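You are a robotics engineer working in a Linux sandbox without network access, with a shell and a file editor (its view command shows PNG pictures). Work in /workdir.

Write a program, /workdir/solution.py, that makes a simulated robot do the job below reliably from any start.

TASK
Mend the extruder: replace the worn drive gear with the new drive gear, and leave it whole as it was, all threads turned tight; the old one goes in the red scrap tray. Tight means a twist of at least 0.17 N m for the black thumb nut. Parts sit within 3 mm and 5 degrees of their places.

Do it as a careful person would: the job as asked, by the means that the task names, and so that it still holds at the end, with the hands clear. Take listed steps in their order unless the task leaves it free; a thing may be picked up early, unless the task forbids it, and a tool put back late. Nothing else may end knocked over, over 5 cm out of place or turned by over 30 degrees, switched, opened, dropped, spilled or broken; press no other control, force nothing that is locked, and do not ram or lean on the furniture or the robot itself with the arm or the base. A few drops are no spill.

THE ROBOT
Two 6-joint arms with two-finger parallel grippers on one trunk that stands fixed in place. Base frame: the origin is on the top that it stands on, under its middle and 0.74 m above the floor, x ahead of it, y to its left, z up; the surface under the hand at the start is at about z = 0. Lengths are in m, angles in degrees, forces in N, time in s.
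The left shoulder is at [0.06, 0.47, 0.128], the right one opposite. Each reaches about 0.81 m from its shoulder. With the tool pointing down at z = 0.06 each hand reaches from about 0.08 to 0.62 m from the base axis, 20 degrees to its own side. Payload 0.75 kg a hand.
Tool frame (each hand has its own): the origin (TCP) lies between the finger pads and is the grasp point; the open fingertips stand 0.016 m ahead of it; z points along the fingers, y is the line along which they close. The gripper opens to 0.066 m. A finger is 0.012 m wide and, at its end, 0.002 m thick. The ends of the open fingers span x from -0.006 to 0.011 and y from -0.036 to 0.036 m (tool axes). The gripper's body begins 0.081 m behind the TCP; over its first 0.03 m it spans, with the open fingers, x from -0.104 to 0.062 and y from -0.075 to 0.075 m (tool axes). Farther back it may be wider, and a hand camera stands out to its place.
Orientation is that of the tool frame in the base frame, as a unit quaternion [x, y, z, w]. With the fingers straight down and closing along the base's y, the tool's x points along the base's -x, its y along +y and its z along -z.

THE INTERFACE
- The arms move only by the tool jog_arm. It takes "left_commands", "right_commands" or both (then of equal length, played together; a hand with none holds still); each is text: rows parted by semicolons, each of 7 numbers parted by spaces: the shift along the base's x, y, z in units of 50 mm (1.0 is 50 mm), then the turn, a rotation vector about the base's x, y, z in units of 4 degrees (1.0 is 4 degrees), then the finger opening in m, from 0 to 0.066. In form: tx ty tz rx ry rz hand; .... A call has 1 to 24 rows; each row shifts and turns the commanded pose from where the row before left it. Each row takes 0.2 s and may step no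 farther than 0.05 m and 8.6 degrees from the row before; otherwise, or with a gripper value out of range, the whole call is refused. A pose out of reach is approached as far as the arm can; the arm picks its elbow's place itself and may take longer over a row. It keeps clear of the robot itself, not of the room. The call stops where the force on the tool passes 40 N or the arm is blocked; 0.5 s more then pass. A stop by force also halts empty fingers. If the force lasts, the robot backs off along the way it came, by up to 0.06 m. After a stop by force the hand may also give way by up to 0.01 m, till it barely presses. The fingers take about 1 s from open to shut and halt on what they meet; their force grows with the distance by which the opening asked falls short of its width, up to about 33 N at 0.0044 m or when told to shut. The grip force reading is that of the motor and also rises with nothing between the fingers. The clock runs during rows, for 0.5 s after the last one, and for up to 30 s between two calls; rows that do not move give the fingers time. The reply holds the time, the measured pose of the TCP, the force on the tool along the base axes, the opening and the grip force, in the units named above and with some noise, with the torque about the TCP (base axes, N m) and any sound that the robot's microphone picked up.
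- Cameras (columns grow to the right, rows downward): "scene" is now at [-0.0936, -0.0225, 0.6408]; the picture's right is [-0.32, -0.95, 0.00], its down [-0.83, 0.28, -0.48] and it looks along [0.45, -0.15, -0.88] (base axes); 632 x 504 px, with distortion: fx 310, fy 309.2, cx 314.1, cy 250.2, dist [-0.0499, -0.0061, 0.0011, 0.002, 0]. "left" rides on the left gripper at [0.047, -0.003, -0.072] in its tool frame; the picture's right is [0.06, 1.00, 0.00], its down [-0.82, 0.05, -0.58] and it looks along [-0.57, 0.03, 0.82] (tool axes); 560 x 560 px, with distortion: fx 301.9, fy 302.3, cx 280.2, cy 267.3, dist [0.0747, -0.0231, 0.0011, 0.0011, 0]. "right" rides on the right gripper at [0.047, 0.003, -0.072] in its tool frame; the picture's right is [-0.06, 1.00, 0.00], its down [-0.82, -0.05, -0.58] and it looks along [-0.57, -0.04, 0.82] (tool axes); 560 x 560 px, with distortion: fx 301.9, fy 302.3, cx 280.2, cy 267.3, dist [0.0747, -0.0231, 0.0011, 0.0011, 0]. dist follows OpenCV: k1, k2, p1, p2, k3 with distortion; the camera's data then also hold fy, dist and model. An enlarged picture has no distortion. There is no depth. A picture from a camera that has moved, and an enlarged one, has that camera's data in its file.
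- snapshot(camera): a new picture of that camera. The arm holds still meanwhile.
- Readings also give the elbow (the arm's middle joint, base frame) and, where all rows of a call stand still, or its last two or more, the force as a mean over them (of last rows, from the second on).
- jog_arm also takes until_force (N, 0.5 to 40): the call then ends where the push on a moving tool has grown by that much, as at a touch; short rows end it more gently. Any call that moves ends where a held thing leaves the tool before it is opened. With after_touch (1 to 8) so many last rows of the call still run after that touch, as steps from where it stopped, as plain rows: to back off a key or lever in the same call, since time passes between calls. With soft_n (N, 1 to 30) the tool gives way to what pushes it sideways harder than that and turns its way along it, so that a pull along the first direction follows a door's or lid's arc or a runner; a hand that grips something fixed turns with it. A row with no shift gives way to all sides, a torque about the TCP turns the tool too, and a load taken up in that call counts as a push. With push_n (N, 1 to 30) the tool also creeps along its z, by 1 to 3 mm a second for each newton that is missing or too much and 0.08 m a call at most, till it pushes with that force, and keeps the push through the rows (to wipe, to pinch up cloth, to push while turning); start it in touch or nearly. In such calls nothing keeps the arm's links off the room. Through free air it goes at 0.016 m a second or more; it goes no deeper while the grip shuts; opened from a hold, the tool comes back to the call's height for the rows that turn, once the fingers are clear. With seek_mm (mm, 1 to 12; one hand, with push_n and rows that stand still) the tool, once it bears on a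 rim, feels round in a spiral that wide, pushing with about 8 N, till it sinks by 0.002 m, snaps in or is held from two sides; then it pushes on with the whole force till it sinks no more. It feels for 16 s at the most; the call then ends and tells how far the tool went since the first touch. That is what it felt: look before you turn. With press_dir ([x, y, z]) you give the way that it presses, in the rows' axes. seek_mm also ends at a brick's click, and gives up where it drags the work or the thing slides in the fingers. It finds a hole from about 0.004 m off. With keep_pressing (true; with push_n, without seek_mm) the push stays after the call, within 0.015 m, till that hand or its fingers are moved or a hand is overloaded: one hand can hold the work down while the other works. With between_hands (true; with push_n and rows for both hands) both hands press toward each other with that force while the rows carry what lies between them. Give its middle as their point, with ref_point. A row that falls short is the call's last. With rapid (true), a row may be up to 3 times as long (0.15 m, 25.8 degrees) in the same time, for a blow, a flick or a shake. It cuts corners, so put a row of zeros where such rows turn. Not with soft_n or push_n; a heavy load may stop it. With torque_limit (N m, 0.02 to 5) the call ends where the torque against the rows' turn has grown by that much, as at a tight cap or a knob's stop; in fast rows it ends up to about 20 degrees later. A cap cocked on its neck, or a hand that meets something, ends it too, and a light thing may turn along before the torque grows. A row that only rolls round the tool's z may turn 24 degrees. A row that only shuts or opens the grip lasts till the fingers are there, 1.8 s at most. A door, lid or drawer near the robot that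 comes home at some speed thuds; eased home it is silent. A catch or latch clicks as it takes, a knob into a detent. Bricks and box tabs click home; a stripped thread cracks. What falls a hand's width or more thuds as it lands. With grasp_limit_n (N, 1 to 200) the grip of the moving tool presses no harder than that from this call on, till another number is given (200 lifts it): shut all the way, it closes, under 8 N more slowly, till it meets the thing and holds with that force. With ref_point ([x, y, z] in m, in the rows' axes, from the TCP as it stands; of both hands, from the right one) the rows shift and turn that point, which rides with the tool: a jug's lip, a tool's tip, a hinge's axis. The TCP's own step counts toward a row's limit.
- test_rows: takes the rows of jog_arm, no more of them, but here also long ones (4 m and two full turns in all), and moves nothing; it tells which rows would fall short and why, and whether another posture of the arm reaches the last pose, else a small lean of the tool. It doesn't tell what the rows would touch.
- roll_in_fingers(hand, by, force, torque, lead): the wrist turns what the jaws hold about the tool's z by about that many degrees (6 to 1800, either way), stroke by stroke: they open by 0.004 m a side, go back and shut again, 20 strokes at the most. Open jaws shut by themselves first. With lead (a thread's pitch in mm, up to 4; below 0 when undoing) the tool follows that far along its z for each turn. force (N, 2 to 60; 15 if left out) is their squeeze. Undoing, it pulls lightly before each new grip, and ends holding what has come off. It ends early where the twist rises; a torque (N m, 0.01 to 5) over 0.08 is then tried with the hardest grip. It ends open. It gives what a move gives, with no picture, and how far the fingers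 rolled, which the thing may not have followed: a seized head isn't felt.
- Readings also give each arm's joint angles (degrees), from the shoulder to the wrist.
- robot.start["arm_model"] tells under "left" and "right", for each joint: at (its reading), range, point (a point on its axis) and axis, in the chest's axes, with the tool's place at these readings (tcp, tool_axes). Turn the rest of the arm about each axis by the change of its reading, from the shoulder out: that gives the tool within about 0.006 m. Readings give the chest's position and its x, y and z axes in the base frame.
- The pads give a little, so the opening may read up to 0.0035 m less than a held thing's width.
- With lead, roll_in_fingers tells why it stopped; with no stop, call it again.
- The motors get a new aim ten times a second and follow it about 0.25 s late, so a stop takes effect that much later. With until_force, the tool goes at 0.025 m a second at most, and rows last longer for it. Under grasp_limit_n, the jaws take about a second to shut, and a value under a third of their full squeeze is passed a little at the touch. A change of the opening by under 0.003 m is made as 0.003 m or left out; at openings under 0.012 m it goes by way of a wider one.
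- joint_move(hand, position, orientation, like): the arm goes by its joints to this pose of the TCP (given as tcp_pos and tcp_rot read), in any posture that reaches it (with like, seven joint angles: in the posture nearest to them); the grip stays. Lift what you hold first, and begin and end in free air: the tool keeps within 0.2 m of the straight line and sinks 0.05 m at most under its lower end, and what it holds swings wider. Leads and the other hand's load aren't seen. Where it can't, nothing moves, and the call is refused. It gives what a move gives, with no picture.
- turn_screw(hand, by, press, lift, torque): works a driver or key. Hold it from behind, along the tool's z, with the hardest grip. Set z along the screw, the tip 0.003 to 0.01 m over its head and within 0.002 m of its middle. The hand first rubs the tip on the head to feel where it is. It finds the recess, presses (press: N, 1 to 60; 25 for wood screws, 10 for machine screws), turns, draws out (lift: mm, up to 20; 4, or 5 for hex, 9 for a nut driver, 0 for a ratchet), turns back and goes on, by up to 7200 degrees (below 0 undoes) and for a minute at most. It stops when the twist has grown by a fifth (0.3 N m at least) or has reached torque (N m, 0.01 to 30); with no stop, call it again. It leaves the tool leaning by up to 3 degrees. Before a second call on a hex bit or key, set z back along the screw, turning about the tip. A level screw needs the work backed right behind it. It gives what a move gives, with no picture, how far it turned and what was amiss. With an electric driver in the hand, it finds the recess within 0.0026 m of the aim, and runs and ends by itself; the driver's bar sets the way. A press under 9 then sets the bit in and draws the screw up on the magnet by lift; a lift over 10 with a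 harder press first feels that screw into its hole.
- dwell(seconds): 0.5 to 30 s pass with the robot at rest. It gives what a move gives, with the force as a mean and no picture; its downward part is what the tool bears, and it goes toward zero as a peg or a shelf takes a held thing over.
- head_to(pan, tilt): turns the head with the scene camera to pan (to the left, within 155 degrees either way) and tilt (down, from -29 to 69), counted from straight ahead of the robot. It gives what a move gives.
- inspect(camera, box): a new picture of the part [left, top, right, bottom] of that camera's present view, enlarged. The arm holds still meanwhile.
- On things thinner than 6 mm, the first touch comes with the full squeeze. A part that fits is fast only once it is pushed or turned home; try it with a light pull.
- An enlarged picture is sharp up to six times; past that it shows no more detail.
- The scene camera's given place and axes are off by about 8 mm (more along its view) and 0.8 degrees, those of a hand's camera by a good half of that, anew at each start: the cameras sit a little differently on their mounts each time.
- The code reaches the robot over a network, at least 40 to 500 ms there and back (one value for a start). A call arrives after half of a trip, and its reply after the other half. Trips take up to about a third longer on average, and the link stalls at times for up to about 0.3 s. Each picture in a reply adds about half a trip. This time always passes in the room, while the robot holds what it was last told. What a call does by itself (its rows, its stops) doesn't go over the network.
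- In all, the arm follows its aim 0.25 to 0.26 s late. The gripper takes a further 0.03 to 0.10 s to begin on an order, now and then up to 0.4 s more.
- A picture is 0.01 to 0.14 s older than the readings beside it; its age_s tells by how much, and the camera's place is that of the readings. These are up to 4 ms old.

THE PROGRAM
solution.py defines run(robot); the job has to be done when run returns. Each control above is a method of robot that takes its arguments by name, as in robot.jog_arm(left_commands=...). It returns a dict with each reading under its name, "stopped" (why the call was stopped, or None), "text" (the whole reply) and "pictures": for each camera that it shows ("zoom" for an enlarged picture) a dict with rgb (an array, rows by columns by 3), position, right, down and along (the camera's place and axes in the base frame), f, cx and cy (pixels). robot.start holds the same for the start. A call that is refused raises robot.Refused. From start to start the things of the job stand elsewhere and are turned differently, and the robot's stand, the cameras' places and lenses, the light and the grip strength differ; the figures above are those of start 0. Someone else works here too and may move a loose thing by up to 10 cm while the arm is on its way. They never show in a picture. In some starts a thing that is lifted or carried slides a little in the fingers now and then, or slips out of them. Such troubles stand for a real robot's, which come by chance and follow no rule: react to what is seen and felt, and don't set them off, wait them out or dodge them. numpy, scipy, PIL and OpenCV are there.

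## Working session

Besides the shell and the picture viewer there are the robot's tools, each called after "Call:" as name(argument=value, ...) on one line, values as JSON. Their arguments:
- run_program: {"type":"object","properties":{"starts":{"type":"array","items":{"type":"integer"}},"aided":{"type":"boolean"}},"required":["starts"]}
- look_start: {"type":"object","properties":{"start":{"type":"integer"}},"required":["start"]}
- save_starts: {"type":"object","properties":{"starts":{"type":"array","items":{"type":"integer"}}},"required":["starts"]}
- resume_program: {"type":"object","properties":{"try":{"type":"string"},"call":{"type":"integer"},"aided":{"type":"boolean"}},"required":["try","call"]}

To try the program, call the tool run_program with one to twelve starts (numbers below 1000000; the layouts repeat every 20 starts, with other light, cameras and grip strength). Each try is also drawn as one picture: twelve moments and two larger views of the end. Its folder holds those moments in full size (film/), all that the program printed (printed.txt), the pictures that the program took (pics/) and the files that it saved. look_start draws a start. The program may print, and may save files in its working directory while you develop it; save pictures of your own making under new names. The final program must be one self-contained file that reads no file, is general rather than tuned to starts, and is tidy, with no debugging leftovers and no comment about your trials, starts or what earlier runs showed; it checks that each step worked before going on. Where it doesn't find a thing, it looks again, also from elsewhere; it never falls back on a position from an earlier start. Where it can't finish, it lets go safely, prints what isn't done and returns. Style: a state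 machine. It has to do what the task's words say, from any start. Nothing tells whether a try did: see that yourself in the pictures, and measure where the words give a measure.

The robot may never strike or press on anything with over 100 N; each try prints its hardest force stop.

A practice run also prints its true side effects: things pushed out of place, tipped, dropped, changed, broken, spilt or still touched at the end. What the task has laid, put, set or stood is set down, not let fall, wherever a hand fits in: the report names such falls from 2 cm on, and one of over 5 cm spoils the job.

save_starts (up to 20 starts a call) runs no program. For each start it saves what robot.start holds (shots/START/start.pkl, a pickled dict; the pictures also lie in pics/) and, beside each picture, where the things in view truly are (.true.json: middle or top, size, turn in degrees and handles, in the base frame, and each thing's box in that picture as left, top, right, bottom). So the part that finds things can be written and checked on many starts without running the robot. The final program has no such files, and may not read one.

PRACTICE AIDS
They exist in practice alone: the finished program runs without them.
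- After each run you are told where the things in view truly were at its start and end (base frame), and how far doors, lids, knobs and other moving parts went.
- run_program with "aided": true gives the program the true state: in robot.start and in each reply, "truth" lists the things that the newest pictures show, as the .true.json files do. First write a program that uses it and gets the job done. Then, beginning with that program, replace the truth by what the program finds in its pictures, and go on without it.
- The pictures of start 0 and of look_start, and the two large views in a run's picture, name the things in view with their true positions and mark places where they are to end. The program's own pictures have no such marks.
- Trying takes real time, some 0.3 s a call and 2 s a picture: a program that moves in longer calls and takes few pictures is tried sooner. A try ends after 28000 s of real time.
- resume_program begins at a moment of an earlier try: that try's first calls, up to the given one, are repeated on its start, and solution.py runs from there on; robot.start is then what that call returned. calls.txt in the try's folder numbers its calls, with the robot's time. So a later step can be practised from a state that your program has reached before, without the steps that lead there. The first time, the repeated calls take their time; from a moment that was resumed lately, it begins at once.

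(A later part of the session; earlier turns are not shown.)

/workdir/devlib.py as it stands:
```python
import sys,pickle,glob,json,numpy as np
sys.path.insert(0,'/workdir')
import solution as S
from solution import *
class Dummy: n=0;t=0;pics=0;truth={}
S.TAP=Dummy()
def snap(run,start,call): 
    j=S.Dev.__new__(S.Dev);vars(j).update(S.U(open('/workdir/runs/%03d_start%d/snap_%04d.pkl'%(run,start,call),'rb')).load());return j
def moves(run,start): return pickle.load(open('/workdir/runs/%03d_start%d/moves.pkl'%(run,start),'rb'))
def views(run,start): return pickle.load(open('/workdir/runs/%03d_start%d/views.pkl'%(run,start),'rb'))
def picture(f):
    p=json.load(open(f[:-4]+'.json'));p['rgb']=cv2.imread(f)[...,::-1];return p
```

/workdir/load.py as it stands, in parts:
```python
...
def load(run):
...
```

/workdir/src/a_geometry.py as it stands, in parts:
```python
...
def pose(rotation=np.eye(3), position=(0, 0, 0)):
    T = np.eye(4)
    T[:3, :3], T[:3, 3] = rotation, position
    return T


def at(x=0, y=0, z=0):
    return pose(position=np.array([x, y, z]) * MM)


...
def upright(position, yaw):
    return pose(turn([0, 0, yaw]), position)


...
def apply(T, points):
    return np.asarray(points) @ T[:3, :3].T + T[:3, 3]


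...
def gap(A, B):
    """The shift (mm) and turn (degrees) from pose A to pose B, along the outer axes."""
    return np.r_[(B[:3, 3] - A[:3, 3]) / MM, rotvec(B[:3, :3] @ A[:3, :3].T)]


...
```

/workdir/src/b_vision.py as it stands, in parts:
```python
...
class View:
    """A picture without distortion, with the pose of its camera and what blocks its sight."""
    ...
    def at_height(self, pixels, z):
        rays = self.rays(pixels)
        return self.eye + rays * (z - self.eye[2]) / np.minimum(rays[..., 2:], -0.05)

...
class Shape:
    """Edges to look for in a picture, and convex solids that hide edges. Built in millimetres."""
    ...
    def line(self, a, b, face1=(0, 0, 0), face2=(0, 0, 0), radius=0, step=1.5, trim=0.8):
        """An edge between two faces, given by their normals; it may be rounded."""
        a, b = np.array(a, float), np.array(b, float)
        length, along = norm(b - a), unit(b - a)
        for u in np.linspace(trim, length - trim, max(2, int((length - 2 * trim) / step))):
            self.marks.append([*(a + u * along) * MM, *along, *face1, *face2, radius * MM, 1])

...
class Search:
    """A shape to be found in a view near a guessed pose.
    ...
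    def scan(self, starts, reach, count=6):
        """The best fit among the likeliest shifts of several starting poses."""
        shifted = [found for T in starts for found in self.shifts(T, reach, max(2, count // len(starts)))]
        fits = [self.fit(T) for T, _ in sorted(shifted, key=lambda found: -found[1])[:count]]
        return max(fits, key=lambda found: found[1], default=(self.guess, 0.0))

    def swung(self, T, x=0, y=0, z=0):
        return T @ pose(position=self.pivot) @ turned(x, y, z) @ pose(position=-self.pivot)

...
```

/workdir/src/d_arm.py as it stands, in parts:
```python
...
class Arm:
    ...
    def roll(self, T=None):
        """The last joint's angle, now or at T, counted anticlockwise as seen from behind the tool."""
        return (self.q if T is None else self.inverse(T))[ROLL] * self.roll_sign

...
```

View /workdir/tmp/m.png

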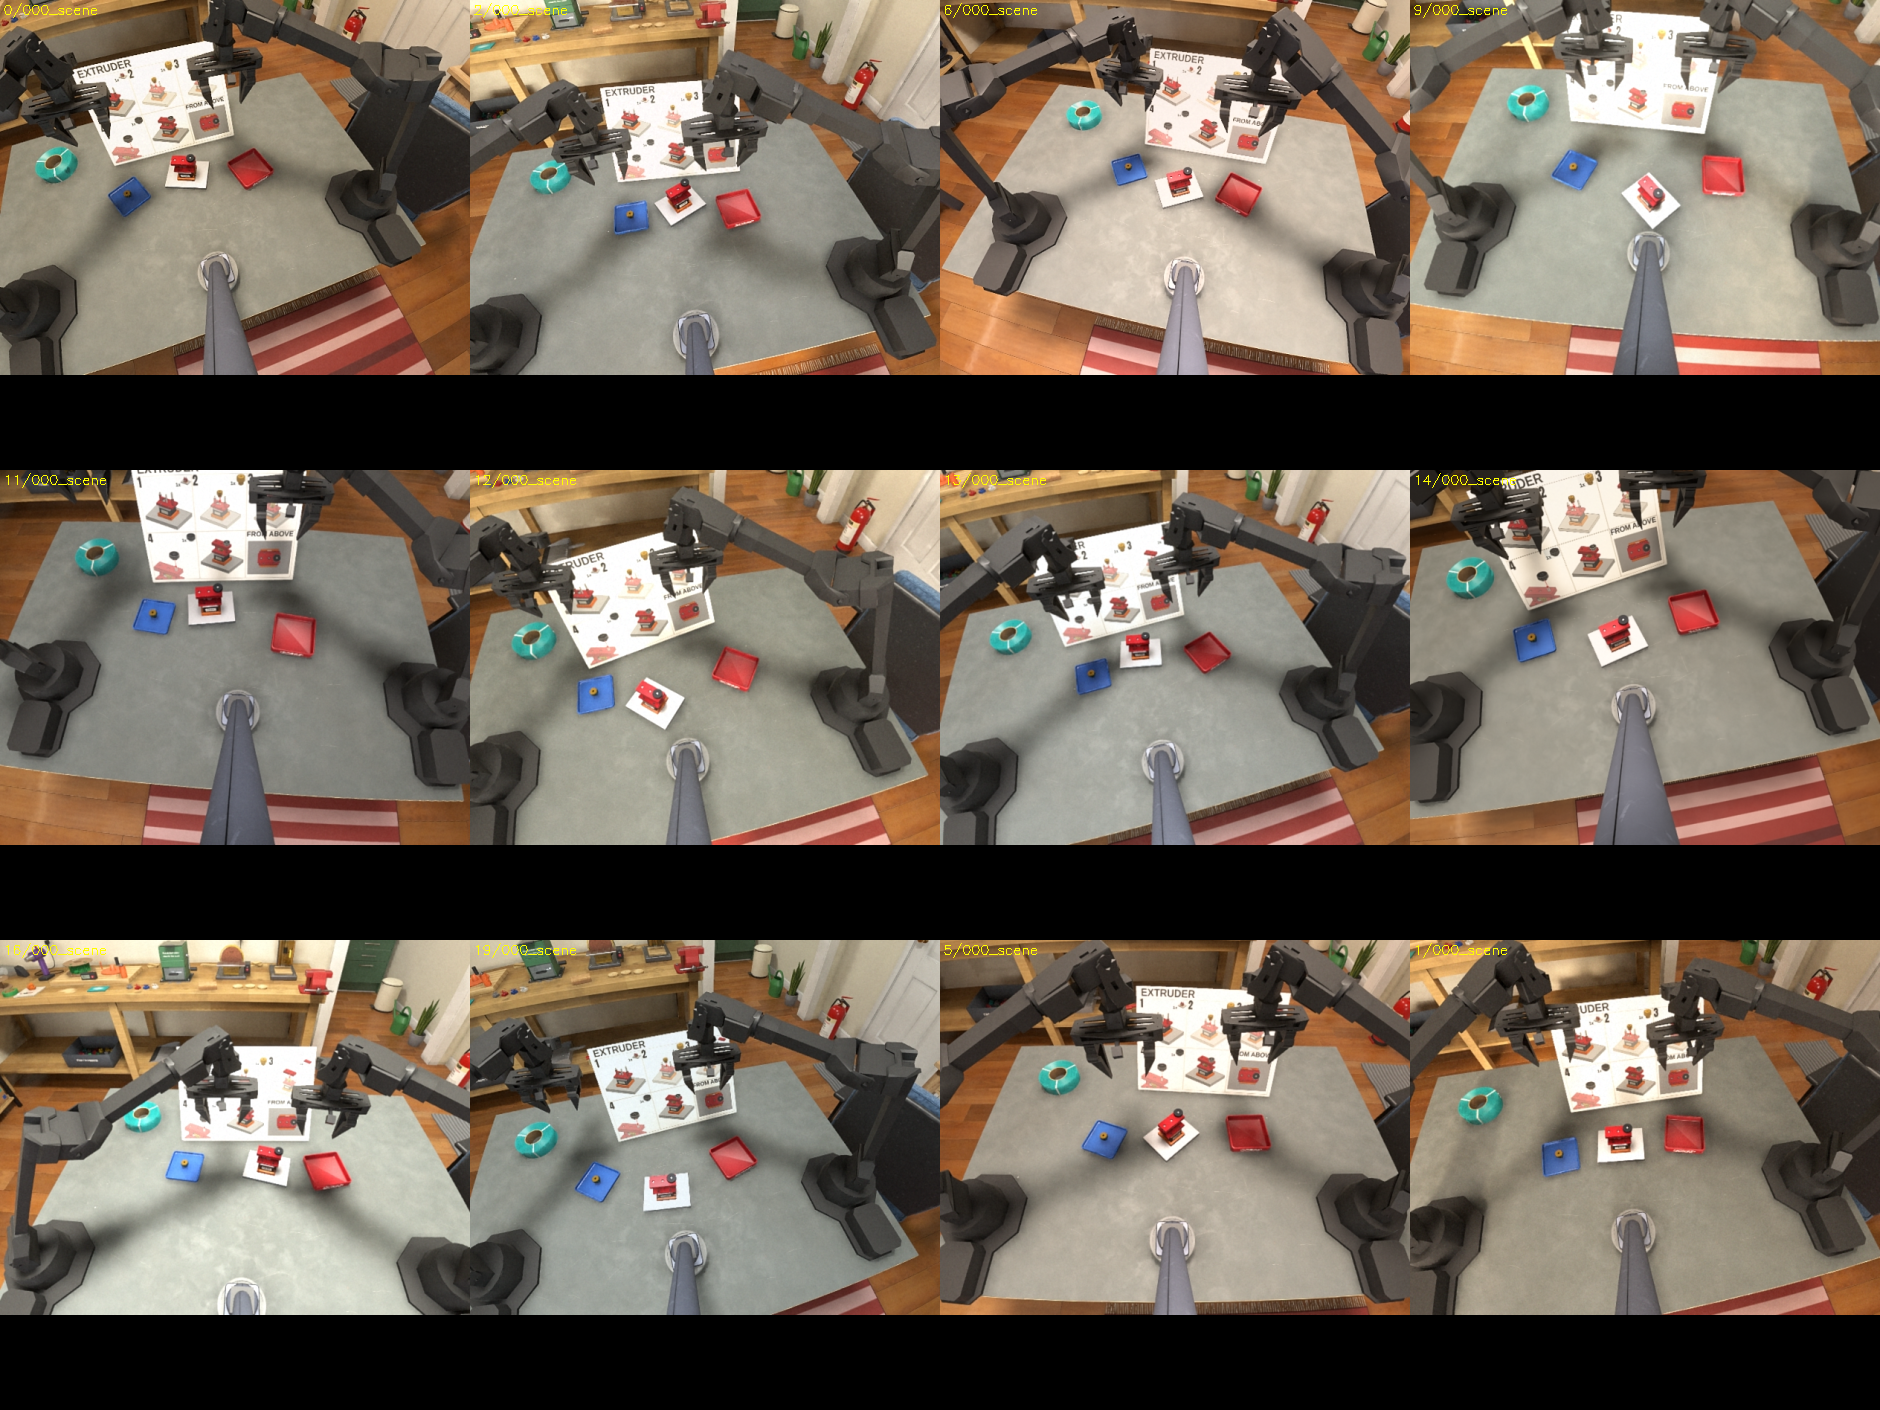

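```bash
cd /workdir && ls runs/036_start3/pics | head -5; cat > t3.py <<'E'
from devlib import *
for run,st in((36,3),(36,0),(36,1),(36,5)):
    f=sorted(glob.glob(f'runs/{run:03d}_start{st}/pics/*scene.png'))[-1]
    v=View(picture(f))
    tr={t['name']:t for t in json.load(open(f'shots/{st}/pics/000_scene.true.json'))['things']}
    L=tr['extruder leaflet'];j=snap(run,st,4)
    sh=np.r_[np.array(tr['extruder']['centre'][:2])-j.extruder[:2,3],0];v.pose[:3,3]+=sh
    T=upright([*L['centre'][:2],0],L['yaw']+90)
    b=v.balanced;m=(b.min(axis=2)>1.3).astype(np.uint8)
    c=max(cv2.findContours(m,cv2.RETR_EXTERNAL,cv2.CHAIN_APPROX_NONE)[0],key=cv2.contourArea)
    h=cv2.approxPolyDP(cv2.convexHull(c),5,True)[:,0]
    print(st,L['centre'],L['yaw'],sh)
    for p in h:
        print(p,apply(inv(T),v.at_height(p,0))*1e3,apply(inv(T),v.at_height(p,.265))*1e3)
E
python3 t3.py
```

```text
000_left.json
000_left.png
000_right.json
000_right.png
000_scene.json
3 [0.458, -0.099, 0.133] -88.0 [ 0.01 -0.01  0.  ]
[398  42] [ 469.8  -428.39    0.  ] [  53.95 -212.47  265.  ]
[398 194] [ -88.02 -215.74    0.  ] [-273.62  -87.59  265.  ]
[210 234] [-90.71 208.77  -0.  ] [-275.2   161.69  265.  ]
[161  77] [474.61 287.73   0.  ] [ 56.77 208.06 265.  ]
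0 [0.529, 0.02, 0.133] -91.0 [-0.    0.01  0.  ]
[292  47] [ 540.82 -328.73    0.  ] [  58.62 -209.81  265.  ]
[313 180] [ -86.59 -210.17    0.  ] [-309.32 -140.28  265.  ]
[151 221] [-90.24 212.94   0.  ] [-311.47  107.86  265.  ]
[83 86] [530.98 392.91   0.  ] [ 52.85 213.4  265.  ]
1 [0.476, -0.073, 0.133] -90.0 [0.01 0.   0.  ]
[395  64] [ 461.63 -383.36    0.  ] [  43.83 -199.59  265.  ]
[390 206] [ -95.34 -202.37    0.  ] [-283.45  -93.24  265.  ]
[215 229] [-89.75 212.46   0.  ] [-280.16  150.52  265.  ]
[180  86] [464.68 304.77   0.  ] [ 45.62 204.76 265.  ]
5 [0.539, -0.108, 0.133] -94.0 [-0.01 -0.    0.  ]
[263  59] [527.35 302.63   0.  ] [ 49.37 204.08 265.  ]
[474  67] [ 519.47 -400.91    0.  ] [  44.73 -210.68  265.  ]
[443 207] [ -88.01 -214.41    0.  ] [-313.4  -100.74  265.  ]
[268 200] [-90.3  205.87   0.  ] [-314.75  147.03  265.  ]
```

```bash
cd /workdir && cat > t3.py <<'E'
from devlib import *
import time
def leaflet_shape():
    shape = Shape()
    corners = np.array([[0, -210, 0], [0, 210, 0], [140, 210, 265], [140, -210, 265]])
    for a, b in zip(corners, np.roll(corners, -1, axis=0)):
        shape.line(a, b, step=12)
    return shape
L=leaflet_shape()
ims=[]
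for st in range(20):
    v=View(picture(f'shots/{st}/pics/000_scene.png'))
    tr={t['name']:t for t in json.load(open(f'shots/{st}/pics/000_scene.true.json'))['things']}
    t=tr['extruder leaflet'];Tt=upright([*t['centre'][:2],0],t['yaw']+90)@at(-90)
    t0=time.time()
    grey=v.rgb.min(axis=2)
    ys,xs=np.mgrid[0:v.size[1]:4,0:v.size[0]:4];px=np.c_[xs.ravel(),ys.ravel()]
    P=v.at_height(px,.13);ok=(P[:,0]>0)&(P[:,0]<.7)&(abs(P[:,1])<.4)
    g=grey[px[:,1],px[:,0]][ok]
    mid=np.median(P[ok][g>=np.percentile(g,90)],axis=0)
    guess=upright([mid[0]-.07,mid[1],0],0)
    s=Search(v,L,guess,np.array([0,0,0]),(80,80,6,1,1,20))
    starts=[s.swung(guess@at(x,y),z=yaw) for x in(-50,0,50) for y in(-80,0,80) for yaw in range(-24,25,4)]
    T,sc=s.scan(starts,50,10)
    print(st,'%.2f'%sc,gap(Tt,guess)[:2],gap(Tt,T),'%.1fs'%(time.time()-t0))
E
python3 t3.py
```

```text
0 0.83 [-16.56  14.89] [ -6.54 -11.68  10.36  -0.09   0.43   0.24] 0.2s
1 0.69 [-25.44  56.03] [-22.09  -1.29   3.01   0.57   0.44   0.34] 0.2s
2 0.73 [-133.98   34.79] [-14.03 -23.37   1.52   0.23   0.31  -1.16] 0.2s
3 0.80 [ 2.39 98.66] [-13.01   6.11   2.89  -0.3   -0.05  -0.25] 0.2s
4 0.73 [-31.04  48.5 ] [-13.03  -6.47   5.35   0.31   0.58  -0.44] 0.2s
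5 0.81 [-71.25  58.27] [-2.16  0.01  6.83  0.52  0.47 -0.31] 0.2s
6 0.70 [-50.26  59.  ] [ 8.85 13.34  6.65  0.5   0.32 -0.32] 0.2s
7 0.82 [-30.01  41.71] [-16.57  -4.63   5.36  -0.05   0.2    0.91] 0.2s
8 0.58 [-15.1   22.96] [18.64  0.32  0.28  0.13  0.07  0.76] 0.2s
9 0.71 [-32.82 -25.28] [-14.72   5.65  -0.81  -0.33   0.29   0.26] 0.2s
10 0.84 [-28.71  98.01] [-0.59 12.32  9.84  0.39  0.47  0.79] 0.2s
11 0.86 [33.93 75.09] [17.59 10.79 -3.19  0.16  0.31  0.12] 0.2s
12 0.74 [-25.46  62.53] [-10.63  -2.15   7.33   0.43   0.73  -0.35] 0.2s
13 0.69 [-75.01 -11.31] [ -7.96 -14.8   13.22  -0.53   0.1    0.28] 0.2s
14 0.75 [22.76  4.64] [ 7.76 -6.89  8.05 -0.06 -0.25 -0.52] 0.2s
15 0.69 [-45.46 -21.27] [-12.1    5.81  -0.06  -0.21   0.38   0.22] 0.2s
16 0.73 [-166.4  -30.2] [-12.36 -12.37  -2.91  -0.07   0.56   0.59] 0.2s
17 0.67 [-42.45  15.35] [-18.52   9.51   5.04  -0.64   0.52  -0.46] 0.2s
18 0.76 [ 17.87 106.94] [-6.86  3.96  3.64 -0.11 -0.22  0.25] 0.2s
19 0.81 [-33.27  91.04] [-13.5   10.45   5.64   0.4    0.4    0.88] 0.2s
```

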